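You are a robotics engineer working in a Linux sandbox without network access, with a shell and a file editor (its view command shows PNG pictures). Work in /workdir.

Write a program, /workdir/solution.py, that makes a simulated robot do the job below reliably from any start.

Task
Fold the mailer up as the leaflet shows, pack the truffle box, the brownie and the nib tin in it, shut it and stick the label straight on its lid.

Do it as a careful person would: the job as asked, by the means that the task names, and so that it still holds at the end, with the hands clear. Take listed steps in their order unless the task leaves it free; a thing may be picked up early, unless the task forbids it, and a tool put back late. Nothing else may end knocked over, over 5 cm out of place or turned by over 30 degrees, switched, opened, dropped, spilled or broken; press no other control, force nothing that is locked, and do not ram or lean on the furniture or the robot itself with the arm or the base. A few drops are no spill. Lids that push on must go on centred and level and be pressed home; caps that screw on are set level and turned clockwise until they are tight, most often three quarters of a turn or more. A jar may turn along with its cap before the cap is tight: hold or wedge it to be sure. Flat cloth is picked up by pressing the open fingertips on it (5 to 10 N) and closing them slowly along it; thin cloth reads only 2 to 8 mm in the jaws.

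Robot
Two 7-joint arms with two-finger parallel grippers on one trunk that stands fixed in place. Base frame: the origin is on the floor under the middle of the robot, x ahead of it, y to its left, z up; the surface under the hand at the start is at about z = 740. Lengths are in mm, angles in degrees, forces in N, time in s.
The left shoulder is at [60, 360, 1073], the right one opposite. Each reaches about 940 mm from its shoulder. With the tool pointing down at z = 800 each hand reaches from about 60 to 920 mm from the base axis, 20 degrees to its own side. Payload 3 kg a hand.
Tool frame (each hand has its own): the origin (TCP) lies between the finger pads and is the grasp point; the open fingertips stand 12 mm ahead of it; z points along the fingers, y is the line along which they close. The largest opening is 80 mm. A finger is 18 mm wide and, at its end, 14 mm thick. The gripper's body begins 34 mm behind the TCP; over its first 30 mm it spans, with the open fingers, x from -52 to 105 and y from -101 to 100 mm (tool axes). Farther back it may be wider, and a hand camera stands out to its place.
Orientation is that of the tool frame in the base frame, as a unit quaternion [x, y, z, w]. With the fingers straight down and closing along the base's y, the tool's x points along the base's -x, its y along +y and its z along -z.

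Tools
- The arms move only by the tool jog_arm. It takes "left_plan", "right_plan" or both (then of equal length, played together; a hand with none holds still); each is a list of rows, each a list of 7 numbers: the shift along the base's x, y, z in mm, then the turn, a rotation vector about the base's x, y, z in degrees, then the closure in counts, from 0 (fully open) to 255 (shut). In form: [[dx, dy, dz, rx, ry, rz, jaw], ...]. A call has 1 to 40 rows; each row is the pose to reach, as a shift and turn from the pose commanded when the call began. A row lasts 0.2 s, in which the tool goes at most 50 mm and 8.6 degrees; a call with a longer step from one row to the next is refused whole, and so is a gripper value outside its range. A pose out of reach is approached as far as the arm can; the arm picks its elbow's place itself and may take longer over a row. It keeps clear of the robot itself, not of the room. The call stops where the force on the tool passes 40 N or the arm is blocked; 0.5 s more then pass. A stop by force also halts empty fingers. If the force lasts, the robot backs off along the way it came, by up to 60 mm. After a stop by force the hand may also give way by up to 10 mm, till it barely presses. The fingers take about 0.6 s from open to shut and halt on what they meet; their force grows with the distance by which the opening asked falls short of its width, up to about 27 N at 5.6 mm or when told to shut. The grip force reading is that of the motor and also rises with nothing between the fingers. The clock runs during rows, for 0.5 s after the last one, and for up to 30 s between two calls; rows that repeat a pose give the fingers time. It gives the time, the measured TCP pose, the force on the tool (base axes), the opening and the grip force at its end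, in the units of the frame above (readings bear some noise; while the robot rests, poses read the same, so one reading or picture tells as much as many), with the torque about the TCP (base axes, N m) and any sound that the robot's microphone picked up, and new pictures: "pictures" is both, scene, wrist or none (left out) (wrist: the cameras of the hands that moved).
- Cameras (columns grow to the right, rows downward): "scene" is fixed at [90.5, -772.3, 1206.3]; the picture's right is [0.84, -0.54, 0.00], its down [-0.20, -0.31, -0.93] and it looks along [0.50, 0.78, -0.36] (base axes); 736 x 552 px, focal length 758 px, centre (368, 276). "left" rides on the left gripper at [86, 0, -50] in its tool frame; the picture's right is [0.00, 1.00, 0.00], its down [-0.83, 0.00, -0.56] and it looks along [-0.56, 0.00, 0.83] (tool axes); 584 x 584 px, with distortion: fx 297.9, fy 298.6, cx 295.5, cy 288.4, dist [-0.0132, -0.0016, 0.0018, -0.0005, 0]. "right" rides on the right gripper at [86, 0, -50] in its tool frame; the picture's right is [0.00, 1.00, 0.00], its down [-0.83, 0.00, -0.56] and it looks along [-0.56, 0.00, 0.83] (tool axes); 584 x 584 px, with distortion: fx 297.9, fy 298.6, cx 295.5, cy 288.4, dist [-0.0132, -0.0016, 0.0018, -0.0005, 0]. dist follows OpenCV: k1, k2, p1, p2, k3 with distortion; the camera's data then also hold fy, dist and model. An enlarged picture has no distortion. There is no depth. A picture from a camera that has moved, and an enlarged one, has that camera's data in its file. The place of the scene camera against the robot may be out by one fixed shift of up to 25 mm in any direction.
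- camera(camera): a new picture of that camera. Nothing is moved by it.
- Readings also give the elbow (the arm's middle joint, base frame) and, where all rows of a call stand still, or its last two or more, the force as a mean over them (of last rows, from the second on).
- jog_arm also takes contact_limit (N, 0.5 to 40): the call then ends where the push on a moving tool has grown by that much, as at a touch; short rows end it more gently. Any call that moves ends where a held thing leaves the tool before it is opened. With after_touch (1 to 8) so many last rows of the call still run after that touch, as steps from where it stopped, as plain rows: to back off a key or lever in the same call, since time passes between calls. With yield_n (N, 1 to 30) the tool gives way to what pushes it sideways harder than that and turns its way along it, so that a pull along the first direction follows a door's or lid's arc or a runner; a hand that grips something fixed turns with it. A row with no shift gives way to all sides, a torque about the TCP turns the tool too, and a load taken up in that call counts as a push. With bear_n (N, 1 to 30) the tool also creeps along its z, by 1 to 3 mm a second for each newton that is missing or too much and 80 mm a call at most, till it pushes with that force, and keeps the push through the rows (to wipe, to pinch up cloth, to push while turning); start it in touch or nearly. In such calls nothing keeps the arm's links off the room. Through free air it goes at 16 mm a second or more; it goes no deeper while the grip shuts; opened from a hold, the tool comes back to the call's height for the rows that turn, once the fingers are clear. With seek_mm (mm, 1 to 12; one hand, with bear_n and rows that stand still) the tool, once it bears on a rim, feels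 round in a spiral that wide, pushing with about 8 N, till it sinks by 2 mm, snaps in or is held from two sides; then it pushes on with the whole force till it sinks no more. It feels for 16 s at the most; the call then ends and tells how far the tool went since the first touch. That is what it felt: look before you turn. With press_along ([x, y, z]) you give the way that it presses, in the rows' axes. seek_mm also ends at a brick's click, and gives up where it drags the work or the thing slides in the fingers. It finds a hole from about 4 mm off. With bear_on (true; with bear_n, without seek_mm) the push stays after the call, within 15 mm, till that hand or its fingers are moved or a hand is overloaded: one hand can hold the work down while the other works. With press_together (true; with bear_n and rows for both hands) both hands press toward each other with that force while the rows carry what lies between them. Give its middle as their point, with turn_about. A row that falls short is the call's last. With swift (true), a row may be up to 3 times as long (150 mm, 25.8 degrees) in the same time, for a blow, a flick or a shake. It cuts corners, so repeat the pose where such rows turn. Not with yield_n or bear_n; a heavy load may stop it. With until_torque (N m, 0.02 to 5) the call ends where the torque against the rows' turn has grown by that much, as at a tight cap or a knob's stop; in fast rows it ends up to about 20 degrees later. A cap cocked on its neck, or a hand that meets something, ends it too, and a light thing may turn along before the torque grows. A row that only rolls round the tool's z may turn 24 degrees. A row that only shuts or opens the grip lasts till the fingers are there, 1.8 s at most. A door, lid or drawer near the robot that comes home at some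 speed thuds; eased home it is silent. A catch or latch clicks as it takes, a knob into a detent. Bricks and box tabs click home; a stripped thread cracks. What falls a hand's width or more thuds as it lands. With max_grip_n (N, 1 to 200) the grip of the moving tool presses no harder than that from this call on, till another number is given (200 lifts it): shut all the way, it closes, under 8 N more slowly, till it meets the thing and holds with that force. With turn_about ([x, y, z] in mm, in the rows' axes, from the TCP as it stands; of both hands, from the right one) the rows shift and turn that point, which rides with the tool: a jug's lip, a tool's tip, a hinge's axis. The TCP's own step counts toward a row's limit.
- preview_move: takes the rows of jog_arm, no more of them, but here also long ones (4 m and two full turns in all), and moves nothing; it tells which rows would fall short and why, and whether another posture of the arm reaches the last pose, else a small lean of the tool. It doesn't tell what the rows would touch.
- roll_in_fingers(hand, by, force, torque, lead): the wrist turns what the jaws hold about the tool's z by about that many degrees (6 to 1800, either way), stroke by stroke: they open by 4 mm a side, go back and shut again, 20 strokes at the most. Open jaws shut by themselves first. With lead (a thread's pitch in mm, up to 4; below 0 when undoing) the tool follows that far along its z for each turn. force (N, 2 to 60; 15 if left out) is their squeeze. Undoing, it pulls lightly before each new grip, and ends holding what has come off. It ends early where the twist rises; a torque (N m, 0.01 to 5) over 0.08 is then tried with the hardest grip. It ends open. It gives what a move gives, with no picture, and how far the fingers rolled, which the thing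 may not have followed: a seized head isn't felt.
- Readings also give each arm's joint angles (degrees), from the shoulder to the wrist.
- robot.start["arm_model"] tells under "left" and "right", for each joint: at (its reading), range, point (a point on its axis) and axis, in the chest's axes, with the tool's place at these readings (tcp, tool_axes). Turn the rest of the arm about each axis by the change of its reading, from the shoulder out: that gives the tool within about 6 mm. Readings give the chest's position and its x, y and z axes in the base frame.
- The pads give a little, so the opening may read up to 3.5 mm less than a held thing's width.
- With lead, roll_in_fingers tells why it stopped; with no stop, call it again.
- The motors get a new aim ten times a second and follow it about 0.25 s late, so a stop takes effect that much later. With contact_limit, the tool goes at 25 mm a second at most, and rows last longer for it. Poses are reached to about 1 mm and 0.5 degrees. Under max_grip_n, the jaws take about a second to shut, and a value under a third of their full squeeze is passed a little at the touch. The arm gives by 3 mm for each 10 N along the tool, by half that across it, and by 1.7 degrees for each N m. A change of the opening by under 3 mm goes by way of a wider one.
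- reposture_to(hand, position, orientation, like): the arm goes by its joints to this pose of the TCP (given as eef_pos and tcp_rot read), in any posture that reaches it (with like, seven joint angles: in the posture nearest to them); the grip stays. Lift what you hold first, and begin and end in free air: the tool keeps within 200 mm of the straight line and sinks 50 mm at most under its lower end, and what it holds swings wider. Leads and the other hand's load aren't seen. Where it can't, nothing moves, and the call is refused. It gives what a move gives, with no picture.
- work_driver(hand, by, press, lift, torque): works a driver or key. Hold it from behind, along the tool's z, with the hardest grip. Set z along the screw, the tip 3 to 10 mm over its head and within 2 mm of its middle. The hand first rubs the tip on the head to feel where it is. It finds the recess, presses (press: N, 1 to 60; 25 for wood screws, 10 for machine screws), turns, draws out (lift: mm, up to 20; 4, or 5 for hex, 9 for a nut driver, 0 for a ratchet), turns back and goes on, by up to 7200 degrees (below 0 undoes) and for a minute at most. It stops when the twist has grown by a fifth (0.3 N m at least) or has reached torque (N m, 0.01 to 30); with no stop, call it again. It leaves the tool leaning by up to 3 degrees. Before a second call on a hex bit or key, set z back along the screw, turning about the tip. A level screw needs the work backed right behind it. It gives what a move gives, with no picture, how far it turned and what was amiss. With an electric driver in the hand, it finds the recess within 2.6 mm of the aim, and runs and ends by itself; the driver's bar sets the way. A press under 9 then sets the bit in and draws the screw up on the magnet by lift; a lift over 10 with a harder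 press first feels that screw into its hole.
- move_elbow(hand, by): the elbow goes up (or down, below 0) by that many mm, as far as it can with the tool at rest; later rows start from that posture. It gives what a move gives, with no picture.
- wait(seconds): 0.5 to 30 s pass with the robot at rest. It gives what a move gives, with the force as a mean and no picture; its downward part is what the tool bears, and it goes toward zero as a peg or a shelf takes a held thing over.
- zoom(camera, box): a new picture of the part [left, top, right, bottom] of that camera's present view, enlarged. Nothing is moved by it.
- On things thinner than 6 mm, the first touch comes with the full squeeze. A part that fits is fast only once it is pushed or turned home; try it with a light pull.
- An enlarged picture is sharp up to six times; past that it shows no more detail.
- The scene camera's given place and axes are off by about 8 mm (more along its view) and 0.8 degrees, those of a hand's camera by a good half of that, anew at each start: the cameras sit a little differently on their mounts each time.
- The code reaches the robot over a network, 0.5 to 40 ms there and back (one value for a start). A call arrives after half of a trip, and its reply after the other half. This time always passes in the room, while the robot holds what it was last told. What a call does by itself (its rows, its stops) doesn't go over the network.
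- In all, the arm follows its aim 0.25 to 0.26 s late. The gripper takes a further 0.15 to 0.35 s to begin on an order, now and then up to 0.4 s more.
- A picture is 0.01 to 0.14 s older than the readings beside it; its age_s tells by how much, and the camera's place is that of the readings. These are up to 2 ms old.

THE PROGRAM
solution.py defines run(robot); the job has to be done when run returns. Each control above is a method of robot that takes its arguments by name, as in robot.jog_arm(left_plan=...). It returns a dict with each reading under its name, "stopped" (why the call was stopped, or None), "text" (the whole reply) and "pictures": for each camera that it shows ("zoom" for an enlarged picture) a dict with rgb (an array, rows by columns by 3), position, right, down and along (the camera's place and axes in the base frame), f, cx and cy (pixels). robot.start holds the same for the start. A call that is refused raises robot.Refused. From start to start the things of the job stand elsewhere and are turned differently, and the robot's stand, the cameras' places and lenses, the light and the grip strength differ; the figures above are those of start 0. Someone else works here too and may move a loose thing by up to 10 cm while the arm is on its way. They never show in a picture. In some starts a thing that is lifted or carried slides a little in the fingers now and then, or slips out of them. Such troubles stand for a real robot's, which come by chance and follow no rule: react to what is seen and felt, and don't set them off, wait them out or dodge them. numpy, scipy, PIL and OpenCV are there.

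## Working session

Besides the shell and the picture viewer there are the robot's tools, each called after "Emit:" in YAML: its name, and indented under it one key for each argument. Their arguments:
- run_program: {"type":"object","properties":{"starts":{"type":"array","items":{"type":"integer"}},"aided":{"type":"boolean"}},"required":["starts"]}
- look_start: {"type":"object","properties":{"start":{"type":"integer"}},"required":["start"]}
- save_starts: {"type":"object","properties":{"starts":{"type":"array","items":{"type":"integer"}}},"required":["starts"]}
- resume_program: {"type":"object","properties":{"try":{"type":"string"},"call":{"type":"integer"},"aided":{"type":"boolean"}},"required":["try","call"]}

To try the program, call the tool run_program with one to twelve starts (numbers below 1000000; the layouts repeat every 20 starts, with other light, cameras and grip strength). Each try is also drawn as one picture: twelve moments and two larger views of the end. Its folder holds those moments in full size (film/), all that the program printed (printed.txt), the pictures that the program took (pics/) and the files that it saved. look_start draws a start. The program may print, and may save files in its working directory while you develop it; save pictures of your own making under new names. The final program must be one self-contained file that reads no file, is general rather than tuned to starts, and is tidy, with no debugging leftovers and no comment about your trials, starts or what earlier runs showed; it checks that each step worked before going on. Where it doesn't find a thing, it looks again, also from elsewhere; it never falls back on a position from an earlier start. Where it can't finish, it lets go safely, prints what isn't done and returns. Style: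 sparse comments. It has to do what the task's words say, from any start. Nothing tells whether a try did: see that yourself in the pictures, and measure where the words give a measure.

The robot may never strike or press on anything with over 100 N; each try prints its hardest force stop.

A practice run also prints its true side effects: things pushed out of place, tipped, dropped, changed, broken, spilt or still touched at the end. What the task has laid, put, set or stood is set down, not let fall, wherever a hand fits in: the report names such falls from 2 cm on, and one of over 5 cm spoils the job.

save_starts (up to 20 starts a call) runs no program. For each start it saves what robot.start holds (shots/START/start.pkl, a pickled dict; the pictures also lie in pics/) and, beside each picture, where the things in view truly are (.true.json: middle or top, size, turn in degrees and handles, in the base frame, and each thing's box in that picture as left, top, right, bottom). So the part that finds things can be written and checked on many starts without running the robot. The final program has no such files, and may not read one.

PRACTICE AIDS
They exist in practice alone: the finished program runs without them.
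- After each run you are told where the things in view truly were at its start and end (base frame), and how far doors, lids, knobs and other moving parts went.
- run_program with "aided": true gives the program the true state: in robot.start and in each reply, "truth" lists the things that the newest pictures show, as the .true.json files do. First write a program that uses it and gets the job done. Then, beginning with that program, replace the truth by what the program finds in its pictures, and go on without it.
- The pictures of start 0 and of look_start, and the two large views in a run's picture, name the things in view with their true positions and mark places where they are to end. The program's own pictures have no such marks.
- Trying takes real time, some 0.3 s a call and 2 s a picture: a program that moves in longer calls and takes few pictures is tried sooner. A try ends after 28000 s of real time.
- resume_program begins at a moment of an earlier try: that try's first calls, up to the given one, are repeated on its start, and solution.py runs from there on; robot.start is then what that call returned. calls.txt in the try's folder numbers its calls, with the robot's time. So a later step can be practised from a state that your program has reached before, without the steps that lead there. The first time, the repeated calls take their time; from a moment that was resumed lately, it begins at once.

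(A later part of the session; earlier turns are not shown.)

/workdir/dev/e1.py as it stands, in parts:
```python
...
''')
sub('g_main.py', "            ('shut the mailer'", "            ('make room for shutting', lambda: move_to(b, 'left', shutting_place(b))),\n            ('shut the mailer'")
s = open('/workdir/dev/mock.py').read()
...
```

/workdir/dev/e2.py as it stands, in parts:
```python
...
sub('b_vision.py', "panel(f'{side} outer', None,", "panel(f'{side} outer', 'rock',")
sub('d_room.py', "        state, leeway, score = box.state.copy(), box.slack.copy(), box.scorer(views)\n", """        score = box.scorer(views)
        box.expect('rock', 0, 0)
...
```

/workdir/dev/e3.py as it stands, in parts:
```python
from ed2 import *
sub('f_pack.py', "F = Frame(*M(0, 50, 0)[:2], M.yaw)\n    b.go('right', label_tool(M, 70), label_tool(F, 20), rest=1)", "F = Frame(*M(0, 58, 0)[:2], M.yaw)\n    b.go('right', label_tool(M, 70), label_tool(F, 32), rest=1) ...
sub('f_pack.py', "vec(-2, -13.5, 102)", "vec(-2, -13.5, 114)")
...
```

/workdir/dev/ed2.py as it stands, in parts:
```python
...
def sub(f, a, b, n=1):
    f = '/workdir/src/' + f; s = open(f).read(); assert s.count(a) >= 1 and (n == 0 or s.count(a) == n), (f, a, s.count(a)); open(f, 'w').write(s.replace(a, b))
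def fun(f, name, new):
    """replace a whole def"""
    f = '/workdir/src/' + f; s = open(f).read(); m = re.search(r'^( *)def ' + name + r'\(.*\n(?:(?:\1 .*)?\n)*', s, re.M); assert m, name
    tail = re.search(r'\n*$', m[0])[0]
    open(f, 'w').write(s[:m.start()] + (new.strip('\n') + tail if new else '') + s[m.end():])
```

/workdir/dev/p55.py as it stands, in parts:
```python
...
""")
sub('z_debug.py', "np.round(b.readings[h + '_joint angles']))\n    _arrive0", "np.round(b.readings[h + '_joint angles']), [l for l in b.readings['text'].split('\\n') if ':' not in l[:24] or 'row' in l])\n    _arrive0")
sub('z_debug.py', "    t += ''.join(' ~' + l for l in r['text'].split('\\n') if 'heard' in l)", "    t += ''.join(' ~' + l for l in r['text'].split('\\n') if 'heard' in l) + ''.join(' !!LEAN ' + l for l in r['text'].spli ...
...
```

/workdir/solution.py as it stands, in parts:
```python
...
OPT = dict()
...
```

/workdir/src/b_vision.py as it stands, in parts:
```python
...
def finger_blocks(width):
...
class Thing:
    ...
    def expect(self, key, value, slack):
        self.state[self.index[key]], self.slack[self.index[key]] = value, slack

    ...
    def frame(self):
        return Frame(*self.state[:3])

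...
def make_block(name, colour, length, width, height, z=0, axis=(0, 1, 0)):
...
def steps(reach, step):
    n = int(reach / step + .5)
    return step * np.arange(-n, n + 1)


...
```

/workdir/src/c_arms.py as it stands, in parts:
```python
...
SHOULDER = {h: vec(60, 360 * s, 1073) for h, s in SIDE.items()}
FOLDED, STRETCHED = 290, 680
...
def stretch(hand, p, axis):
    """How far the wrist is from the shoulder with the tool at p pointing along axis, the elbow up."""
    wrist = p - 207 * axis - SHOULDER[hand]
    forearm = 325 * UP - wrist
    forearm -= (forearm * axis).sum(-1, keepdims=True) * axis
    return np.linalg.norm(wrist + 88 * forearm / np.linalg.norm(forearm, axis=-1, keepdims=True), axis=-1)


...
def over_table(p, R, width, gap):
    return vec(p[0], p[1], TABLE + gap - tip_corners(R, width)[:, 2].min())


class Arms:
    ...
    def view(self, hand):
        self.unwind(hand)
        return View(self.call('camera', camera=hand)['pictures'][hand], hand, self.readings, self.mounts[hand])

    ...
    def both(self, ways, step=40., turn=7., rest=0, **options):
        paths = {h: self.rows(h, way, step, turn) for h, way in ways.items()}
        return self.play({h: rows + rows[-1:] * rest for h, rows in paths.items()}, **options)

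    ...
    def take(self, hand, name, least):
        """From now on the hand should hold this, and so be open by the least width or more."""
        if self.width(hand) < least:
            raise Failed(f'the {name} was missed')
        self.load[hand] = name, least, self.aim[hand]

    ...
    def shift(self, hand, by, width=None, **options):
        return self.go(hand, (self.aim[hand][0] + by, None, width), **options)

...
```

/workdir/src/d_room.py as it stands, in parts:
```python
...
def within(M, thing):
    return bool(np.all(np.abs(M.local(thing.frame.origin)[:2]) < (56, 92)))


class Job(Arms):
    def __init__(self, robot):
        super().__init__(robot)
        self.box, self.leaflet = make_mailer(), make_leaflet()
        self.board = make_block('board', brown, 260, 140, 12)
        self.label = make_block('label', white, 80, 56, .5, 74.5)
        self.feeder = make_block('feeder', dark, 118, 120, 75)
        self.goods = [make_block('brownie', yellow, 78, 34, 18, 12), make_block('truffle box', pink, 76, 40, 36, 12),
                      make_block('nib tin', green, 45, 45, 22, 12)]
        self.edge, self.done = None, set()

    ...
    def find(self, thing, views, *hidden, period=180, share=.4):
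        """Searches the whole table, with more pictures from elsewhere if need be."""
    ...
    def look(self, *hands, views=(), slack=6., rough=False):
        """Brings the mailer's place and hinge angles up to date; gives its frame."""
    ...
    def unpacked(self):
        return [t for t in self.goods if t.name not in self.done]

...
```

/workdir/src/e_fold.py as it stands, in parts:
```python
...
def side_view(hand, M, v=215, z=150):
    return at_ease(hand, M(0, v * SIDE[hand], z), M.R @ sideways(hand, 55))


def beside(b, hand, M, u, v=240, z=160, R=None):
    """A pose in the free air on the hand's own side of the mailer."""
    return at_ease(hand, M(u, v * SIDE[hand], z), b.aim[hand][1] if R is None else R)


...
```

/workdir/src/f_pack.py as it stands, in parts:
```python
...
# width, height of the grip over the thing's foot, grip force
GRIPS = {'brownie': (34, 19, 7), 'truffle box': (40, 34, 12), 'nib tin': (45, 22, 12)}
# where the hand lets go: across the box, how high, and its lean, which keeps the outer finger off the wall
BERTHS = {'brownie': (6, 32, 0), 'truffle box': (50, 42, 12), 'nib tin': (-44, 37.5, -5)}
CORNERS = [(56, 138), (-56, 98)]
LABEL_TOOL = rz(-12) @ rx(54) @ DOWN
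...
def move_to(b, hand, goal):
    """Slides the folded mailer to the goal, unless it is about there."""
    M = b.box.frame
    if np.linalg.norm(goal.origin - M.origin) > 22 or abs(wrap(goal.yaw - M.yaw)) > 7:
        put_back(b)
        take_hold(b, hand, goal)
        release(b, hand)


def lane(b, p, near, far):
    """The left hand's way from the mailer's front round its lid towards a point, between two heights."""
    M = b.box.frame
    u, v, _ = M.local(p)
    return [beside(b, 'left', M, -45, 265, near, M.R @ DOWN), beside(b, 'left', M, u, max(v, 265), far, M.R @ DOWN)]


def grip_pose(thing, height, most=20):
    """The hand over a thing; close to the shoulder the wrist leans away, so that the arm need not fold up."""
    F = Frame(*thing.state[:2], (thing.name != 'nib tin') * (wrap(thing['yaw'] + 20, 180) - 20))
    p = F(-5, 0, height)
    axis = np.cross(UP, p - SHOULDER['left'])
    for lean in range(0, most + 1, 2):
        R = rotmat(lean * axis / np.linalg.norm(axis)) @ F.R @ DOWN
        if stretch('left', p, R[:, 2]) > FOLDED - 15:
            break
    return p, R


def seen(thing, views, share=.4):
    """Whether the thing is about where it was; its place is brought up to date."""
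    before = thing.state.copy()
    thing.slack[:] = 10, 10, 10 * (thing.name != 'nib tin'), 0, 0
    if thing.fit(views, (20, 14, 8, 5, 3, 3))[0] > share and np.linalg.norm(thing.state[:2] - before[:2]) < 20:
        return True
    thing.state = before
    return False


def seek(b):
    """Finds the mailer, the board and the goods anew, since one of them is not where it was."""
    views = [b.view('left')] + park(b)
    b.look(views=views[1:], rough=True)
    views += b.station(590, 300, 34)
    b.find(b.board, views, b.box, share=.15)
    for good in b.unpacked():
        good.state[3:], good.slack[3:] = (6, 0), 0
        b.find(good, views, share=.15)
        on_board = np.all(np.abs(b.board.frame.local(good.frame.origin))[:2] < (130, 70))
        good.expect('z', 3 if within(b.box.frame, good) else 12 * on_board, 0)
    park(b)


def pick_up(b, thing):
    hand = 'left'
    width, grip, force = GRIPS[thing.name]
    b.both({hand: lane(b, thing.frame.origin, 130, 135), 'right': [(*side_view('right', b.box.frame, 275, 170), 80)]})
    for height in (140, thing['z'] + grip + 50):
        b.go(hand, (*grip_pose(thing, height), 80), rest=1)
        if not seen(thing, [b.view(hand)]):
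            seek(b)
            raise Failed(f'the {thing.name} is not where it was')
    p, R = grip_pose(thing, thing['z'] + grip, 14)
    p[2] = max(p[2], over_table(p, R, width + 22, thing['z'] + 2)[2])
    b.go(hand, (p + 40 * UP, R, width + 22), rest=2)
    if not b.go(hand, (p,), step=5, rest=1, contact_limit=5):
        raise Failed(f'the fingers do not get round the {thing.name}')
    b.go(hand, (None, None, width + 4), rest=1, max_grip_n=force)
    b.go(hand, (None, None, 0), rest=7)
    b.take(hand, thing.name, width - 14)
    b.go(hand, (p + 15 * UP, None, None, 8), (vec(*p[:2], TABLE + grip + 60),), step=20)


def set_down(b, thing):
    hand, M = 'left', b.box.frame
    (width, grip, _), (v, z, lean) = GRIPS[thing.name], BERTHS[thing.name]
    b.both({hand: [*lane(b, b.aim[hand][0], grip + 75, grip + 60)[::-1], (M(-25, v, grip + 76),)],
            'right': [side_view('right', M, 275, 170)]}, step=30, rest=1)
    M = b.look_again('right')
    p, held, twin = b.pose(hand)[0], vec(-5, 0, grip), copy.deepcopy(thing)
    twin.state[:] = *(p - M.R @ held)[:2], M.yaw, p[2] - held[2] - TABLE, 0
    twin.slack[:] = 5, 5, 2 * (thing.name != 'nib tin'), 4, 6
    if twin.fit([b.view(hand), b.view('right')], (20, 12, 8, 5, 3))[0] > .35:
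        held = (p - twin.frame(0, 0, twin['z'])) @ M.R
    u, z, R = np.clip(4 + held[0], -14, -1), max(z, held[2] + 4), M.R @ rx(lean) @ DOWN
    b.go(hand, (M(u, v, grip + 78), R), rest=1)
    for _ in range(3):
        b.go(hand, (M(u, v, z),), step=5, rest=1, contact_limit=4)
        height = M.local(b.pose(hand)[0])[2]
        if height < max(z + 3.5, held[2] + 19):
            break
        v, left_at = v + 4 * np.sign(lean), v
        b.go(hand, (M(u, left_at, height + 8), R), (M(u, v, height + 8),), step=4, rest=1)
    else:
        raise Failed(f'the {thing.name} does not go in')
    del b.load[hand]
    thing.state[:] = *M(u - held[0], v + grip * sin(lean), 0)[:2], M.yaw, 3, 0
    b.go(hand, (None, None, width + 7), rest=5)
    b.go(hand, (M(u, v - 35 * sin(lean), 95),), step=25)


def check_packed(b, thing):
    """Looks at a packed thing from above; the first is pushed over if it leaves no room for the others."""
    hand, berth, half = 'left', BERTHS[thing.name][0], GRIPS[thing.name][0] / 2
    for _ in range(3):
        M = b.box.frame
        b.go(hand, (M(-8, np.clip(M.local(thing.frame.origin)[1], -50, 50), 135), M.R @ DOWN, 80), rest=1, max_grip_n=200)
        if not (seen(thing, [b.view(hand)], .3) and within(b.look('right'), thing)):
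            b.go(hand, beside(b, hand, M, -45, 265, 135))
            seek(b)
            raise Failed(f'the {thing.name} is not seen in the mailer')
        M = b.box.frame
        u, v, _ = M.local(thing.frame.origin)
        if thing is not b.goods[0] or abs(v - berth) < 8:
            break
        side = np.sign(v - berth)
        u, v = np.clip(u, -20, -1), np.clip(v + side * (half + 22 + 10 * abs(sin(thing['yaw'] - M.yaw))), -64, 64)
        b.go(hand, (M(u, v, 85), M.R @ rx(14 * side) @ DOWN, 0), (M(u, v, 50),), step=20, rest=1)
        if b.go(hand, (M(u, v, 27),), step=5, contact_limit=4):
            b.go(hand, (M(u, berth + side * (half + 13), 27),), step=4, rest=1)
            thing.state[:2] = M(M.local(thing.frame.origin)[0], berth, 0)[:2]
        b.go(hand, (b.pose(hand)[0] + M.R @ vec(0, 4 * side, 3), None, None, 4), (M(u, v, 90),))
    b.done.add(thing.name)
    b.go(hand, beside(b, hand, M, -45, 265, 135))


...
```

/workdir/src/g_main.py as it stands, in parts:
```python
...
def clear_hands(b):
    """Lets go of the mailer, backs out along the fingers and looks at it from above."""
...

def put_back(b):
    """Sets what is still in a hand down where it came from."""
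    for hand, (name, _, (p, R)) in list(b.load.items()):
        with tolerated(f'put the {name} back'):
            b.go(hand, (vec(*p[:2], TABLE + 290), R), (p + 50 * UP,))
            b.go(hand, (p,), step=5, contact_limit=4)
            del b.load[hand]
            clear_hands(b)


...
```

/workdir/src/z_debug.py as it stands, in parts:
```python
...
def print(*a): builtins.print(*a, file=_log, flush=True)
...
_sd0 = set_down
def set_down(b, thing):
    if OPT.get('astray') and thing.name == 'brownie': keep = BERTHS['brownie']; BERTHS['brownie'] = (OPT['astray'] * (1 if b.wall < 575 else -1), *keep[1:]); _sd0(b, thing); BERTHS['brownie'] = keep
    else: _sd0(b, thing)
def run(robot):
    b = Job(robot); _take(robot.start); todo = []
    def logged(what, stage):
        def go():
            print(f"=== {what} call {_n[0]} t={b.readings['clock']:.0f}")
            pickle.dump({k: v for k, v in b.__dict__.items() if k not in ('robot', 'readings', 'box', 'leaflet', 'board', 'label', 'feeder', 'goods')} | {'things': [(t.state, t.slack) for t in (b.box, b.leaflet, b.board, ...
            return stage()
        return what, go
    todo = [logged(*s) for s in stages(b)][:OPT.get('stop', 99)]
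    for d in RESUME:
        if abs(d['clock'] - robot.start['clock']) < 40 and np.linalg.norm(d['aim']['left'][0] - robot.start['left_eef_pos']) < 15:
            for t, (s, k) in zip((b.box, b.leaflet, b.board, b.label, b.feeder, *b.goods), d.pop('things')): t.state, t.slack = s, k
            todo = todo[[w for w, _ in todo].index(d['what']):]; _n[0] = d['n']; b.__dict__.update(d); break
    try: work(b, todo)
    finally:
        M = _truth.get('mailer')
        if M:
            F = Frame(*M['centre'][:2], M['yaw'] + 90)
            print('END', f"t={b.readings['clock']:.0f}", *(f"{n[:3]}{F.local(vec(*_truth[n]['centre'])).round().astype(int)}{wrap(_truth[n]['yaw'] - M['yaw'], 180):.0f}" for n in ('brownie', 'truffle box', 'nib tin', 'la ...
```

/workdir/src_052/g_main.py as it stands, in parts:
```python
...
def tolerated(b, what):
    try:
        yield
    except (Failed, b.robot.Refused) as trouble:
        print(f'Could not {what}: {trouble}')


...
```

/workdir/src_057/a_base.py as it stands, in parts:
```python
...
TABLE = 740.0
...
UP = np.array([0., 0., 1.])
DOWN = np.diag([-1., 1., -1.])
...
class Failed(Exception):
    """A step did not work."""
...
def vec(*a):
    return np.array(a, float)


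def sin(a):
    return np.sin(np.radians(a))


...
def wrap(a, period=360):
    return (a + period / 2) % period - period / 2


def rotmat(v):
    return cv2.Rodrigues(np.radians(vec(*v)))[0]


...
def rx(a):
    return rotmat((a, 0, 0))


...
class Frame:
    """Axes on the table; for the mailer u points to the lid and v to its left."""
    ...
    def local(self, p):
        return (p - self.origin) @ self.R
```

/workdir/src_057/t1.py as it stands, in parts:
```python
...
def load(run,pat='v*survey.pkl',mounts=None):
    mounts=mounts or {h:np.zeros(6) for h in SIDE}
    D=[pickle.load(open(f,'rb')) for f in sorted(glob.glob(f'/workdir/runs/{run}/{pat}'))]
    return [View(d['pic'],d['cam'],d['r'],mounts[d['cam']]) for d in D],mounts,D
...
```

```bash
cd /workdir; cp -r src src_061; cd dev; cat > e4.py <<'E'
from ed2 import *
sub('d_room.py', """[make_block('brownie', yellow, 78, 34, 18, 12), make_block('truffle box', pink, 76, 40, 36, 12),""", """[make_block('truffle box', pink, 76, 40, 36, 12), make_block('brownie', yellow, 78, 34, 18, 12),""")
sub('f_pack.py', """GRIPS = {'brownie': (34, 19, 7), 'truffle box': (40, 34, 12), 'nib tin': (45, 22, 12)}
# where the hand lets go: across the box, how high, and its lean, which keeps the outer finger off the wall
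BERTHS = {'brownie': (6, 32, 0), 'truffle box': (50, 42, 12), 'nib tin': (-44, 37.5, -5)}
""", """GRIPS = {'truffle box': (40, 34, 12), 'brownie': (34, 19, 7), 'nib tin': (45, 22, 12)}
# where across the box the hand comes down and lets go, how high, and its lean, which keeps a finger off the wall
BERTHS = {'truffle box': (50, 50, 42, 12), 'brownie': (-12, 1, 32, 0), 'nib tin': (-44, -44, 37.5, -5)}
# where across the box a thing should lie, and the height and lean of the hand that pushes it there
PUSHES = {'truffle box': (54, 35, 0), 'brownie': (1, 28, -8)}
""")
fun('f_pack.py', 'grip_pose', '''
def grip_pose(thing, height, most=20):
    """The hand over a thing; close to the shoulder the wrist leans away, so that the arm need not fold up."""
    F = Frame(*thing.state[:2], wrap(thing['yaw'] + 20, 180) - 20)
    p = F(-5, 0, height)
    axis = np.cross(UP, p - SHOULDER['left'])
    for lean in range(0, most + 1, 2):
        R = rotmat(lean * axis / np.linalg.norm(axis)) @ F.R @ DOWN
        if stretch('left', p, R[:, 2]) > FOLDED - 15:
            break
    return p, R


def finger_room(b, thing):
    """How far the fingers that come down round a thing stay from the other goods."""
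    width, grip, _ = GRIPS[thing.name]
    p, R = grip_pose(thing, thing['z'] + grip, 14)
    fingers = np.vstack(finger_blocks(width + 22)) @ R.T + p
    gaps = [-cv2.pointPolygonTest(other.slabs[0].outline, (u, v), True)
            for other in b.unpacked() if other is not thing
            for u, v, z in other.frame.local(fingers) if z < other['z'] + other.slabs[0].high + 1.5]
    return min(gaps, default=100)


def turn_tin(b, tin):
    """The tin is round, so its yaw is the one at which it is best gripped."""
    def merit(yaw):
        tin.expect('yaw', yaw, 0)
        return min(finger_room(b, tin), 15) - abs(yaw) / 30

    tin.expect('yaw', max(range(-90, 61, 15), key=merit), 0)
''')
sub('f_pack.py', """    b.find(b.board, views, b.box, share=.15)
    for good in b.unpacked():""", """    b.find(b.board, views, b.box, share=.15)
    for good in b.unpacked():""")
fun('f_pack.py', 'pick_up', '''
def look_at(b, thing):
    """Brings the left hand over a thing, and the places of the goods up to date."""
    if thing.name == 'nib tin':
        turn_tin(b, thing)
    for height in (140, thing['z'] + GRIPS[thing.name][1] + 50):
        b.go('left', (*grip_pose(thing, height), 80), rest=1)
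        if not seen(thing, [b.view('left')]):
            seek(b)
            raise Failed(f'the {thing.name} is not where it was')


def pick_up(b, thing):
    hand = 'left'
    width, grip, force = GRIPS[thing.name]
    p, R = grip_pose(thing, thing['z'] + grip, 14)
    p[2] = max(p[2], over_table(p, R, width + 22, thing['z'] + 2)[2])
    b.go(hand, (p + 40 * UP, R, width + 22), rest=2)
    if not b.go(hand, (p,), step=5, rest=1, contact_limit=5):
        if b.pose(hand)[0][2] > p[2] + 5:
            b.shift(hand, 60 * UP)
            seek(b)
            raise Failed(f'the fingers do not get round the {thing.name}')
        b.shift(hand, 1.5 * UP)
    b.go(hand, (None, None, width + 4), rest=1, max_grip_n=force)
    b.go(hand, (None, None, 0), rest=7)
    b.take(hand, thing.name, width - 14)
    b.go(hand, (p + 15 * UP, None, None, 8), (vec(*p[:2], TABLE + grip + 60),), step=20)


def put_down(b, hand, p, R):
    b.go(hand, (vec(*p[:2], b.aim[hand][0][2]), R), (p + 25 * UP,), step=25)
    b.go(hand, (p,), step=5, rest=1, contact_limit=4)
    del b.load[hand]
    b.go(hand, (None, None, min(b.width(hand) + 16, 80)), rest=5)
    b.shift(hand, 100 * UP, max_grip_n=200)


def move_tin(b, tin):
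    """Sets the tin on a free part of the board."""
    look_at(b, tin)
    pick_up(b, tin)
    p, R = b.load['left'][2]
    offset, others = p - tin.frame(0, 0, tin['z']), [t.frame.origin for t in b.unpacked() if t is not tin]

    def merit(spot):
        apart = min(np.linalg.norm(spot - other) for other in others)
        return min(apart, 110) + min(stretch('left', spot + offset, R[:, 2]), FOLDED) - np.linalg.norm(spot - p) / 20

    spot = max((b.board.frame(u, v, 12) for u in steps(90, 15) for v in steps(30, 15)), key=merit)
    put_down(b, 'left', spot + offset, R)
    tin.state[[0, 1, 3]] = *spot[:2], 12


def fetch(b, thing):
    b.both({'left': lane(b, thing.frame.origin, 130, 135), 'right': [(*side_view('right', b.box.frame, 275, 170), 80)]})
    look_at(b, thing)
    if thing is not b.goods[-1] and finger_room(b, thing) < 2:
        move_tin(b, b.goods[-1])
        look_at(b, thing)
    pick_up(b, thing)
''')
sub('f_pack.py', "(v, z, lean) = GRIPS[thing.name], BERTHS[thing.name]", "(v, berth, z, lean) = GRIPS[thing.name], BERTHS[thing.name]")
sub('f_pack.py', """    del b.load[hand]
    thing.state[:] = *M(u - held[0], v + grip * sin(lean), 0)[:2], M.yaw, 3, 0
    b.go(hand, (None, None, width + 7), rest=5)
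    b.go(hand, (M(u, v - 35 * sin(lean), 95),), step=25)
""", """    if not lean:
        b.go(hand, (M(u, berth, z if height < z + 2 else height + 1),), step=4, rest=1)
        v = berth
    del b.load[hand]
    thing.state[:] = *M(u - held[0], v + grip * sin(lean), 0)[:2], M.yaw, 3, 0
    b.go(hand, (None, None, width + 7), rest=5)
    b.go(hand, (M(u, v - 35 * sin(lean) - 3 * (not lean), 95),), step=25)
""")
fun('f_pack.py', 'check_packed', '''
def push_over(b, thing):
    """Pushes a packed thing to the left if it leaves no room for the next; gives whether that was needed."""
    hand, M, half = 'left', b.box.frame, GRIPS[thing.name][0] / 2
    (at, v, _), (berth, z, lean) = M.local(thing.frame.origin), PUSHES[thing.name]
    if v > berth - 7:
        return False
    u, v = np.clip(at, -20, -1), max(v - half - 22 - 10 * abs(sin(thing['yaw'] - M.yaw)), -64)
    b.go(hand, (M(u, v, 85), M.R @ rx(lean) @ DOWN, 0), (M(u, v, 58),), step=20, rest=1)
    if b.go(hand, (M(u, v, z),), step=5, contact_limit=4):
        b.go(hand, (M(u, berth - half - 14, z),), step=4, rest=1)
        thing.state[:2] = M(at, berth, 0)[:2]
    p = b.pose(hand)[0] + M.R @ vec(0, -4, 3)
    b.go(hand, (p, None, None, 4), (p + 60 * UP,))
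    return True


def check_packed(b, thing):
    for _ in range(3):
        M = b.box.frame
        b.go('left', (M(-8, np.clip(M.local(thing.frame.origin)[1], -50, 50), 135), M.R @ DOWN, 80), rest=1, max_grip_n=200)
        if not (seen(thing, [b.view('left')], .3) and within(b.look('right'), thing)):
            b.go('left', beside(b, 'left', M, -45, 265, 135))
            seek(b)
            raise Failed(f'the {thing.name} is not seen in the mailer')
        if thing.name not in PUSHES or not push_over(b, thing):
            break
    b.done.add(thing.name)
    b.go('left', beside(b, 'left', M, -45, 265, 135))
''')
sub('f_pack.py', "            pick_up(b, thing)\n        set_down", "            fetch(b, thing)\n        set_down")
fun('g_main.py', 'put_back', '''
def put_back(b):
    """Sets what is still in a hand down where it came from."""
    for hand, (name, _, pose) in list(b.load.items()):
        with tolerated(f'put the {name} back'):
            put_down(b, hand, *pose)
            clear_hands(b)
''')
sub('z_debug.py', """    if OPT.get('astray') and thing.name == 'brownie': keep = BERTHS['brownie']; BERTHS['brownie'] = (OPT['astray'] * (1 if b.wall < 575 else -1), *keep[1:]); _sd0(b, thing); BERTHS['brownie'] = keep
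""", """    if OPT.get('astray') and b.wall > 575 and thing.name in PUSHES: keep = BERTHS[thing.name]; BERTHS[thing.name] = (-22, -22, 32, 0) if thing.name == 'brownie' else (20, 20, 42, 0); _sd0(b, thing); BERTHS[thing.name] = keep
""")
sub('z_debug.py', "def run(robot):\n", """_fr0 = finger_room
def finger_room(b, thing):
    r = _fr0(b, thing)
    if thing.name != 'nib tin': print('   room', thing.name, round(r))
    return -1 if OPT.get('astray') and thing.name == ('brownie' if b.wall < 575 else 'truffle box') and _said.setdefault('moved', _n[0]) == _n[0] else r
def run(robot):
""")
sub('z_debug.py', "'clock': b.readings['clock'], 'what'", "'order': 1, 'clock': b.readings['clock'], 'what'")
sub('z_debug.py', "            for t, (s, k) in zip((b.box", "            if not d.pop('order', 0): d['things'][5:7] = d['things'][6], d['things'][5]; d['what'] = d['what'].replace('brownie', 'truffle box')\n            for t, (s, k) in zip((b.box")
E
python3 e4.py; cd ..; grep -H '=== pack the brownie' runs/06[01]*/log.txt | awk '!s[$1]++'; grep -m1 -h ' place ' runs/06[01]*/log.txt | cut -c1-80; ./mk; cd dev; python3 mock2.py 14 2>&1 | tail -5
```

```text
runs/060_start231/log.txt:=== pack the brownie call 210 t=361
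runs/060_start235/log.txt:=== pack the brownie call 199 t=340
runs/060_start237/log.txt:=== pack the brownie call 202 t=340
runs/060_start238/log.txt:=== pack the brownie call 197 t=341
runs/061_start241/log.txt:=== pack the brownie call 229 t=366
runs/061_start245/log.txt:=== pack the brownie call 247 t=402
runs/061_start252/log.txt:=== pack the brownie call 201 t=338
runs/061_start254/log.txt:=== pack the brownie call 232 t=368
   place [550  72   0] edge 478 wall 553.0 card 19 hand (111, 1) reach 424 682
   place [487  12   5] edge 331 wall 602.5 card 23 hand (60, 1) reach 364 642
   place [402  72   0] edge 282 wall 658.0 card 31 hand (23, 4) reach 287 550
   place [464  12   5] edge 332 wall 656.5 card 72 hand (24, 4) reach 344 622
   place [412 -36   0] edge 232 wall 658.0 card 24 hand (24, 3) reach 327 614
   place [376 -36   0] edge 232 wall 551.5 card 24 hand (23, 4) reach 304 585
   place [400   0   0] edge 280 wall 602.5 card 21 hand (23, 4) reach 308 584
   place [388 -12  -5] edge 232 wall 601.0 card 32 hand (24, 3) reach 318 590
   elbow reset left shut+3 [ 27.  12. -39.] [-11.   9.  -1.] z 150 dev 5 6
270 stick_label+15 {'hands': 8}
271 stick_label+16 {'hands': 10}
Done.
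 290 calls 578 s 3 lifts
```

```bash
cd /workdir; ./mk 'dict(astray=1)'
```

```text
(no output)
```

Emit:
run_program:
  starts: [262,260,269,274]
  aided: true

```text
start 262: the program ran to its end; ended at 700 s after 428 calls; force stops 1, the hardest at 40 N; side effects: none; picture: runs/062_start262/film.png
truly, at the start (base frame, mm): mailer middle [388.0, -58.0, 741.0], turned -68.0 degrees; truffle box middle [657.0, 182.0, 770.0], turned 89.0 degrees; mailer inside top [391.0, -56.0, 743.0], turned -68.0 degrees; brownie middle [659.0, 267.0, 761.0], turned 92.0 degrees; nib tin middle [661.0, 349.0, 763.0], turned 179.0 degrees; label middle [568.0, -399.0, 815.0], turned -88.0 degrees; label feeder middle [611.0, -397.0, 777.0], turned -88.0 degrees; mailer leaflet middle [848.0, -147.0, 873.0], turned -100.0 degrees; small beech board middle [659.0, 267.0, 746.0], turned 179.0 degrees; mailer right inner wall middle [462.0, -239.0, 741.0], turned to 0.0 degrees (shut 90.0, open 0.0); mailer right back ear middle [512.0, -136.0, 741.0], turned to 0.0 degrees (shut 90.0, open 0.0); mailer right lid wing middle [589.0, -93.0, 741.0], turned to 0.0 degrees (shut 90.0, open 0.0); mailer right wall top middle [450.0, -208.0, 741.0], turned to 0.0 degrees (shut 90.0, open 0.0); mailer left lid wing middle [506.0, 109.0, 741.0], turned to 0.0 degrees (shut 90.0, open 0.0); mailer right outer wall middle [437.0, -177.0, 741.0], turned to -0.0 degrees (shut 90.0, open 0.0); mailer tuck flap middle [623.0, 39.0, 741.0], turned to -0.0 degrees (shut 90.0, open 0.0)
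truly, at the end (base frame, mm): mailer middle [484.0, 15.0, 741.0], turned -91.0 degrees; label middle [484.0, -8.0, 802.0], turned -90.0 degrees; mailer left wall top middle [485.0, 110.0, 803.0], turned to 89.5 degrees (shut 90.0, open 0.0); mailer right wall top middle [483.0, -81.0, 802.0], turned to 92.8 degrees (shut 90.0, open 0.0); mailer right outer wall middle [483.0, -84.0, 772.0], turned to 89.6 degrees (shut 90.0, open 0.0); mailer left outer wall middle [485.0, 113.0, 772.0], turned to 89.5 degrees (shut 90.0, open 0.0); mailer right front ear middle [451.0, -80.0, 771.0], turned to 89.5 degrees (shut 90.0, open 0.0); mailer right inner wall middle [483.0, -77.0, 772.0], turned to 86.5 degrees (shut 90.0, open 0.0); mailer right lid wing middle [484.0, -71.0, 778.0], turned to 93.5 degrees (shut 90.0, open 0.0); mailer left front ear middle [453.0, 110.0, 771.0], turned to 89.5 degrees (shut 90.0, open 0.0); mailer left lid wing middle [486.0, 100.0, 778.0], turned to 93.9 degrees (shut 90.0, open 0.0); mailer left inner wall middle [485.0, 106.0, 773.0], turned to 89.8 degrees (shut 90.0, open 0.0); label feeder middle [611.0, -397.0, 777.0], turned -88.0 degrees; mailer lid middle [485.0, 15.0, 800.0], turned to 91.3 degrees (shut 90.0, open 0.0); small beech board middle [659.0, 267.0, 746.0], turned 179.0 degrees; mailer front wall middle [427.0, 15.0, 772.0], turned to 88.6 degrees (shut 90.0, open 0.0)
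truly, parts that move: mailer right inner wall turns from 90 (shut) to 0 (open) degrees: 0 at the start, -0.1 to 110.6 on the way, 86.5 at the end; mailer right back ear turns from 90 (shut) to 0 (open) degrees: 0 at the start, -33 to 172 on the way, 89.5 at the end; mailer right lid wing turns from 90 (shut) to 0 (open) degrees: 0 at the start, -5.6 to 172 on the way, 93.5 at the end; mailer right wall top turns from 90 (shut) to 0 (open) degrees: 0 at the start, 0 to 97.8 on the way, 92.8 at the end; mailer left lid wing turns from 90 (shut) to 0 (open) degrees: 0 at the start, 0 to 172 on the way, 93.9 at the end; mailer right outer wall turns from 90 (shut) to 0 (open) degrees: -0 at the start, -0 to 90.5 on the way, 89.6 at the end; mailer tuck flap turns from 90 (shut) to 0 (open) degrees: -0 at the start, -0.8 to 115.9 on the way, 88.3 at the end; mailer left back ear turns from 90 (shut) to 0 (open) degrees: 0 at the start, -33 to 172 on the way, 89.5 at the end

start 260: the program ran to its end; ended at 287 s after 186 calls; force stops 0; side effects: none; picture: runs/062_start260/film.png
truly, at the start (base frame, mm): mailer middle [365.0, -91.0, 741.0], turned -89.0 degrees; truffle box middle [608.0, 319.0, 770.0], turned -20.0 degrees; mailer inside top [369.0, -91.0, 743.0], turned -89.0 degrees; brownie middle [687.0, 290.0, 761.0], turned -17.0 degrees; nib tin middle [765.0, 262.0, 763.0], turned 70.0 degrees; label middle [544.0, -389.0, 815.0], turned -118.0 degrees; small beech board middle [687.0, 290.0, 746.0], turned 70.0 degrees; mailer right lid wing middle [540.0, -197.0, 741.0], turned to 0.0 degrees (shut 90.0, open 0.0); mailer leaflet middle [797.0, -147.0, 873.0], turned -86.0 degrees; mailer lid middle [537.0, -88.0, 741.0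], turned to -0.0 degrees (shut 90.0, open 0.0); mailer right back ear middle [453.0, -209.0, 741.0], turned to 0.0 degrees (shut 90.0, open 0.0); mailer tuck flap middle [619.0, -86.0, 741.0], turned to -0.0 degrees (shut 90.0, open 0.0); mailer left lid wing middle [536.0, 22.0, 741.0], turned to 0.0 degrees (shut 90.0, open 0.0); mailer back wall middle [452.0, -89.0, 741.0], turned to -0.0 degrees (shut 90.0, open 0.0); mailer left back ear middle [448.0, 30.0, 741.0], turned to 0.0 degrees (shut 90.0, open 0.0); mailer left inner wall middle [361.0, 105.0, 741.0], turned to 0.0 degrees (shut 90.0, open 0.0)
truly, at the end (base frame, mm): mailer middle [365.0, -91.0, 741.0], turned -89.0 degrees; truffle box middle [608.0, 319.0, 770.0], turned -20.0 degrees; mailer inside top [369.0, -91.0, 743.0], turned -89.0 degrees; brownie middle [687.0, 290.0, 761.0], turned -17.0 degrees; nib tin middle [765.0, 262.0, 763.0], turned 70.0 degrees; label middle [544.0, -389.0, 815.0], turned -118.0 degrees; label feeder middle [582.0, -409.0, 777.0], turned -118.0 degrees; mailer left lid wing middle [536.0, 22.0, 741.0], turned to 0.0 degrees (shut 90.0, open 0.0); mailer left back ear middle [448.0, 30.0, 741.0], turned to 0.0 degrees (shut 90.0, open 0.0); mailer right lid wing middle [540.0, -197.0, 741.0], turned to 0.0 degrees (shut 90.0, open 0.0); mailer right back ear middle [453.0, -209.0, 741.0], turned to 0.0 degrees (shut 90.0, open 0.0); mailer left inner wall middle [361.0, 105.0, 741.0], turned to 0.0 degrees (shut 90.0, open 0.0); mailer left wall top middle [362.0, 72.0, 741.0], turned to 0.0 degrees (shut 90.0, open 0.0); mailer right inner wall middle [368.0, -287.0, 741.0], turned to 0.0 degrees (shut 90.0, open 0.0); mailer right wall top middle [368.0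, -254.0, 741.0], turned to 0.0 degrees (shut 90.0, open 0.0); mailer left outer wall middle [362.0, 38.0, 741.0], turned to -0.0 degrees (shut 90.0, open 0.0)
truly, parts that move: mailer right lid wing turns from 90 (shut) to 0 (open) degrees: 0 at the start, 0 to 0 on the way, 0 at the end; mailer lid turns from 90 (shut) to 0 (open) degrees: -0 at the start, -0 to -0 on the way, -0 at the end; mailer right back ear turns from 90 (shut) to 0 (open) degrees: 0 at the start, 0 to 0 on the way, 0 at the end; mailer tuck flap turns from 90 (shut) to 0 (open) degrees: -0 at the start, -0 to -0 on the way, -0 at the end; mailer left lid wing turns from 90 (shut) to 0 (open) degrees: 0 at the start, 0 to 0 on the way, 0 at the end; mailer back wall turns from 90 (shut) to 0 (open) degrees: -0 at the start, -0 to -0 on the way, -0 at the end; mailer left back ear turns from 90 (shut) to 0 (open) degrees: 0 at the start, 0 to 0 on the way, 0 at the end; mailer left inner wall turns from 90 (shut) to 0 (open) degrees: 0 at the start, 0 to 0 on the way, 0 at the end

start 269: the program ran to its end; ended at 704 s after 423 calls; force stops 5, the hardest at 40 N; side effects: none; picture: runs/062_start269/film.png
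truly, at the start (base frame, mm): mailer middle [471.0, 13.0, 742.0], turned -110.0 degrees; truffle box middle [432.0, 288.0, 770.0], turned 14.0 degrees; mailer inside top [475.0, 12.0, 743.0], turned -110.0 degrees; brownie middle [515.0, 308.0, 761.0], turned 17.0 degrees; nib tin middle [595.0, 327.0, 763.0], turned 104.0 degrees; label middle [517.0, -383.0, 815.0], turned -75.0 degrees; small beech board middle [515.0, 308.0, 746.0], turned 104.0 degrees; mailer left front ear middle [432.0, 155.0, 741.0], turned to -0.0 degrees (shut 90.0, open 0.0); mailer left inner wall middle [538.0, 197.0, 742.0], turned to -0.0 degrees (shut 90.0, open 0.0); mailer left wall top middle [527.0, 166.0, 742.0], turned to -0.0 degrees (shut 90.0, open 0.0); mailer right lid wing middle [596.0, -149.0, 742.0], turned to 0.0 degrees (shut 90.0, open 0.0); mailer left outer wall middle [515.0, 134.0, 742.0], turned to 0.0 degrees (shut 90.0, open 0.0); mailer leaflet middle [853.0, -62.0, 873.0], turned -107.0 degrees; mailer tuck flap middle [710.0, -74.0, 742.0], turned to 0.0 degrees (shut 90.0, open 0.0); label feeder middle [558.0, -372.0, 777.0], turned -75.0 degrees; mailer lid middle [633.0, -46.0, 742.0], turned to 0.0 degrees (shut 90.0, open 0.0)
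truly, at the end (base frame, mm): mailer middle [446.0, 59.0, 741.0], turned -97.0 degrees; label middle [445.0, 35.0, 802.0], turned -96.0 degrees; mailer left wall top middle [457.0, 154.0, 803.0], turned to 88.4 degrees (shut 90.0, open 0.0); mailer right wall top middle [435.0, -36.0, 802.0], turned to 92.1 degrees (shut 90.0, open 0.0); small beech board middle [515.0, 308.0, 746.0], turned 104.0 degrees; mailer right outer wall middle [435.0, -39.0, 772.0], turned to 89.6 degrees (shut 90.0, open 0.0); mailer right inner wall middle [436.0, -32.0, 772.0], turned to 87.2 degrees (shut 90.0, open 0.0); mailer right lid wing middle [437.0, -26.0, 778.0], turned to 94.4 degrees (shut 90.0, open 0.0); mailer left outer wall middle [458.0, 157.0, 772.0], turned to 89.5 degrees (shut 90.0, open 0.0); mailer right front ear middle [403.0, -32.0, 771.0], turned to 89.5 degrees (shut 90.0, open 0.0); mailer left front ear middle [426.0, 157.0, 771.0], turned to 89.5 degrees (shut 90.0, open 0.0); mailer left lid wing middle [457.0, 144.0, 778.0], turned to 93.5 degrees (shut 90.0, open 0.0); mailer left inner wall middle [457.0, 150.0, 773.0], turned to 90.9 degrees (shut 90.0, open 0.0); label feeder middle [558.0, -371.0, 777.0], turned -75.0 degrees; mailer lid middle [447.0, 59.0, 800.0], turned to 91.3 degrees (shut 90.0, open 0.0); mailer front wall middle [389.0, 66.0, 772.0], turned to 88.7 degrees (shut 90.0, open 0.0)
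truly, parts that move: mailer left front ear turns from 90 (shut) to 0 (open) degrees: -0 at the start, -3.4 to 172 on the way, 89.5 at the end; mailer left inner wall turns from 90 (shut) to 0 (open) degrees: -0 at the start, -0 to 110.1 on the way, 90.9 at the end; mailer left wall top turns from 90 (shut) to 0 (open) degrees: -0 at the start, -0.4 to 94.1 on the way, 88.4 at the end; mailer right lid wing turns from 90 (shut) to 0 (open) degrees: 0 at the start, -4.7 to 172 on the way, 94.4 at the end; mailer left outer wall turns from 90 (shut) to 0 (open) degrees: 0 at the start, 0 to 90.4 on the way, 89.5 at the end; mailer tuck flap turns from 90 (shut) to 0 (open) degrees: 0 at the start, -0.9 to 115.9 on the way, 88.3 at the end; mailer lid turns from 90 (shut) to 0 (open) degrees: 0 at the start, -5.6 to 91.3 on the way, 91.3 at the end; mailer right back ear turns from 90 (shut) to 0 (open) degrees: -0 at the start, -36.5 to 172 on the way, 89.5 at the end

start 274: the program ran to its end; ended at 754 s after 459 calls; force stops 1, the hardest at 40 N; side effects: none; picture: runs/062_start274/film.png
truly, at the start (base frame, mm): mailer middle [408.0, 3.0, 741.0], turned -82.0 degrees; truffle box middle [521.0, 346.0, 770.0], turned 168.0 degrees; mailer inside top [412.0, 4.0, 743.0], turned -82.0 degrees; brownie middle [437.0, 363.0, 761.0], turned 171.0 degrees; nib tin middle [357.0, 381.0, 763.0], turned -102.0 degrees; label middle [514.0, -374.0, 815.0], turned -67.0 degrees; small beech board middle [437.0, 363.0, 746.0], turned -102.0 degrees; mailer right outer wall middle [426.0, -125.0, 741.0], turned to -0.0 degrees (shut 90.0, open 0.0); mailer right front ear middle [340.0, -128.0, 741.0], turned to -0.0 degrees (shut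 90.0, open 0.0); mailer front wall middle [322.0, -9.0, 741.0], turned to 0.0 degrees (shut 90.0, open 0.0); mailer right wall top middle [431.0, -158.0, 741.0], turned to 0.0 degrees (shut 90.0, open 0.0); mailer right back ear middle [510.0, -103.0, 741.0], turned to 0.0 degrees (shut 90.0, open 0.0); mailer back wall middle [494.0, 16.0, 741.0], turned to -0.0 degrees (shut 90.0, open 0.0); mailer right inner wall middle [436.0, -191.0, 741.0], turned to 0.0 degrees (shut 90.0, open 0.0); mailer left inner wall middle [380.0, 197.0, 741.0], turned to 0.0 degrees (shut 90.0, open 0.0); mailer left wall top middle [384.0, 164.0, 741.0], turned to 0.0 degrees (shut 90.0, open 0.0)
truly, at the end (base frame, mm): mailer middle [445.0, 87.0, 741.0], turned -96.0 degrees; label middle [442.0, 65.0, 802.0], turned -96.0 degrees; mailer left wall top middle [454.0, 182.0, 803.0], turned to 89.0 degrees (shut 90.0, open 0.0); mailer right wall top middle [435.0, -8.0, 803.0], turned to 90.0 degrees (shut 90.0, open 0.0); small beech board middle [437.0, 363.0, 746.0], turned -102.0 degrees; mailer right outer wall middle [435.0, -11.0, 772.0], turned to 89.5 degrees (shut 90.0, open 0.0); mailer left outer wall middle [455.0, 185.0, 772.0], turned to 89.5 degrees (shut 90.0, open 0.0); mailer right inner wall middle [435.0, -4.0, 773.0], turned to 89.3 degrees (shut 90.0, open 0.0); mailer right lid wing middle [437.0, 2.0, 778.0], turned to 94.0 degrees (shut 90.0, open 0.0); mailer right front ear middle [403.0, -4.0, 771.0], turned to 89.5 degrees (shut 90.0, open 0.0); mailer left front ear middle [422.0, 185.0, 771.0], turned to 89.5 degrees (shut 90.0, open 0.0); mailer left lid wing middle [454.0, 172.0, 778.0], turned to 93.2 degrees (shut 90.0, open 0.0); mailer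 left inner wall middle [454.0, 178.0, 773.0], turned to 90.3 degrees (shut 90.0, open 0.0); label feeder middle [554.0, -357.0, 777.0], turned -68.0 degrees; mailer lid middle [445.0, 87.0, 800.0], turned to 91.3 degrees (shut 90.0, open 0.0); mailer front wall middle [388.0, 93.0, 772.0], turned to 88.2 degrees (shut 90.0, open 0.0)
truly, parts that move: mailer right outer wall turns from 90 (shut) to 0 (open) degrees: -0 at the start, -0 to 90.5 on the way, 89.5 at the end; mailer right front ear turns from 90 (shut) to 0 (open) degrees: -0 at the start, -5.8 to 172 on the way, 89.5 at the end; mailer front wall turns from 90 (shut) to 0 (open) degrees: 0 at the start, 0 to 137.7 on the way, 88.2 at the end; mailer right wall top turns from 90 (shut) to 0 (open) degrees: 0 at the start, 0 to 97.2 on the way, 90 at the end; mailer right back ear turns from 90 (shut) to 0 (open) degrees: 0 at the start, -34.7 to 172 on the way, 89.5 at the end; mailer back wall turns from 90 (shut) to 0 (open) degrees: -0 at the start, -0 to 150 on the way, 91.1 at the end; mailer right inner wall turns from 90 (shut) to 0 (open) degrees: 0 at the start, -0.1 to 110.5 on the way, 89.3 at the end; mailer left inner wall turns from 90 (shut) to 0 (open) degrees: 0 at the start, 0 to 109.7 on the way, 90.3 at the end
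```

```bash
cd /workdir; ./S 062 170 12; for s in 262 269; do ./L 062_start$s 'pack the truffle' 'make room' 130 | grep -vE 'elbow|^ [a-z_]+\+[0-9]+ 0\.[0-9]+/[0-9]{3}|fit (tru|bro|nib)'; done
```

```text
## runs/062_start260
TROUBLE find the things: the board was not found
TROUBLE find the things: the board was not found
TROUBLE find the things: the board was not found
TROUBLE find the things: the board was not found
 !!SHORT right [ 544. -340. 1070.] [ 3. -7. -8.] [ 0. 0. -0.] [ 15. 9. -15. 106. 2. 94. -0.] ["left joints allow a turn about the tool's z of: [210.0, -120.0]", "right jo
TROUBLE find the things: the board was not found
TROUBLE find the things: the board was not found
END t=287 bro[329 375 21]72 tru[250 406 30]69 nib[406 346 23]-21 lab[ 174 -301 75]-29 Lid=-0 Tuc=-0 lInn=0 rInn=0
## runs/062_start262
71] raise_lid+12 l !!STOP row 2 (left hand): F40
234] set_down+14 l w=39.4 box[465 32 765 175 12] !!STOP row 15 (left hand): the force on the tool changed by as much as was asked
TROUBLE pack the brownie: the brownie is not where it was
278] put_down+2 l w=44.8 tin[658 343 763 -91 0] !!STOP row 6 (left hand): the force on the tool changed by as much as was asked
END t=700 bro[ 3 0 12]0 tru[ 1 56 21]-1 nib[ 1 -45 14]89 lab[ 0 -23 62]1 Lid=91 Tuc=88 lInn=90 rInn=86
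## runs/062_start269
195] roll_wall+10 (l[1 -1 1]) r rOut=43 rTop=8 rInn=8 maile[462 103 742 5 0] !!STOP row 6 (left hand): F40
204] seat_tabs+13 (l[0 0 -2]) r w=24.8 !!STOP row 1 (left hand): F40
206] seat_tabs+13 lF=[1 -1 -2] w=2.6 !!STOP row 1 (left hand): F40
208] seat_tabs+13 lF=[0 0 5] w=2.6 !!STOP row 3 (left hand): F40
210] seat_tabs+13 l w=2.6 !!STOP row 2 (left hand): F40
END t=704 bro[ 4 0 12]0 tru[ 0 53 21]0 nib[ -1 -44 14]13 lab[ 2 -24 62]1 Lid=91 Tuc=88 lInn=91 rInn=87
## runs/062_start274
40] lift_front+21 (l[-1 0 1]) rF=[-2 2 0] Fro=6 maile[404 -16 741 -1 0] !!STOP row 3 (left hand): F40
TROUBLE pack the truffle box: the truffle box is not where it was
270] put_down+2 l w=44.2 tin[357 411 763 -12 0] !!STOP row 6 (left hand): the force on the tool changed by as much as was asked
END t=754 bro[ 0 -1 12]0 tru[ 0 51 21]0 nib[ 3 -45 14]-9 lab[ -1 -22 62]0 Lid=91 Tuc=88 lInn=90 rInn=89
=== pack the truffle box call 218 t=359
 place [460 -36 -5] edge 208 wall 553.0 card 102 hand (180, 3) reach 295 508 shun 4
 room truffle box 99
227] pick_up+13 l w=39.4
228] pick_up+15 l w=39.4 box[657 181 818 179 0]
229] set_down+3 l w=39.4 r box[442 28 834 175 0]
233] set_down+12 l w=39.4 box[465 31 836 175 12]
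234] set_down+14 l w=39.4 box[465 32 765 175 12] !!STOP row 15 (left hand): the force on the tool changed by as much as was asked;
235] set_down+27 l box[465 33 761 175 1]
=== pack the brownie call 240 t=392
 place [460 -24 -5] edge 208 wall 553.0 card 92 hand (190, 3) reach 300 499 shun 56
244] look_at+5 l brown[646 211 761 -168 0]
247] park+8 l r brown[643 199 761 -167 0]
 fit board find+5 0.73/417 [660. 268. -91.] err[0.8 0.5 -0.3]
TROUBLE pack the brownie: the brownie is not where it was
=== pack the brownie call 262 t=420
 place [460 -36 -5] edge 208 wall 553.0 card 105 hand (180, 3) reach 295 508 shun 5
 room brownie 90
275] pick_up+13 l w=44.8
276] pick_up+15 l w=44.8 tin[660 349 810 -91 0]
277] put_down+1 l w=44.8 tin[660 341 789 -91 0]
278] put_down+2 l w=44.8 tin[658 343 763 -91 0] !!STOP row 6 (left hand): the force on the tool changed by as much as was asked; t
288] pick_up+13 l w=26.9
289] pick_up+15 l w=27.1 brown[643 197 809 -167 0]
290] set_down+3 l w=27.1 r brown[437 -32 821 175 1]
294] set_down+12 l w=27.1 brown[461 -33 822 175 1]
295] set_down+14 l w=27.1 brown[461 -34 759 175 1]
296] set_down+23 l w=27.1 brown[463 -22 759 175 1]
297] set_down+27 l brown[463 -21 752 175 0]
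=== pack the nib tin call 302 t=479
 place [460 -24 -5] edge 208 wall 553.0 card 95 hand (190, 3) reach 300 499 shun 119
311] pick_up+13 l w=44.6
312] pick_up+15 l w=44.6 tin[658 342 810 -91 0]
313] set_down+3 l w=44.6 r tin[436 -63 826 -96 0]
317] set_down+12 l w=44.6 tin[458 -67 829 -96 5]
318] set_down+14 l w=44.6 tin[456 -66 767 -96 5]
319] set_down+27 l tin[456 -67 754 -97 0]
=== make room for shutting call 324 t=510
=== pack the truffle box call 216 t=363
 place [474 0 -5] edge 282 wall 604.0 card 105 hand (157, 6) reach 314 491 shun 26
 room truffle box 99
229] pick_up+13 l w=44.4
230] pick_up+15 l w=44.4 tin[595 328 811 -167 0]
231] put_down+1 l w=44.2 tin[596 360 786 -167 0]
232] put_down+2 l w=44.2 tin[595 359 763 -167 0]
242] pick_up+13 l w=39.3
243] pick_up+15 l w=39.3 box[433 288 818 103 0]
244] set_down+3 l w=39.3 r box[454 21 835 175 0]
248] set_down+12 l w=39.3 box[478 22 837 174 0]
249] set_down+14 l w=39.3 box[477 21 767 174 0]
250] set_down+23 l w=39.3
251] set_down+27 l box[477 21 761 174 0]
258] push_over+9 l box[481 56 761 174 0]
=== pack the brownie call 263 t=433
 place [474 0 -5] edge 282 wall 604.0 card 105 hand (157, 6) reach 314 491 shun 26
 room brownie 27
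272] pick_up+13 l w=28.2
273] pick_up+15 l w=28.2 brown[515 308 809 107 0]
274] set_down+3 l w=28.2 r brown[452 -17 825 174 0]
278] set_down+12 l w=28.2 brown[476 -17 827 174 0]
279] set_down+14 l w=28.2 brown[476 -18 762 174 0]
280] set_down+23 l w=28.2
281] set_down+27 l brown[476 -18 752 174 0]
288] push_over+9 l brown[479 3 752 175 0]
=== pack the nib tin call 293 t=476
 place [474 0 -5] edge 282 wall 604.0 card 105 hand (157, 6) reach 314 491 shun 82
302] pick_up+13 l w=44.6
303] pick_up+15 l w=44.6 tin[596 360 811 -167 0]
304] set_down+3 l w=44.6 r tin[450 -38 829 -172 0]
308] set_down+12 l w=44.6 tin[470 -40 830 -172 5]
309] set_down+14 l w=44.6 tin[470 -41 767 -172 5]
310] set_down+27 l tin[470 -42 754 -172 0]
=== make room for shutting call 315 t=506
```

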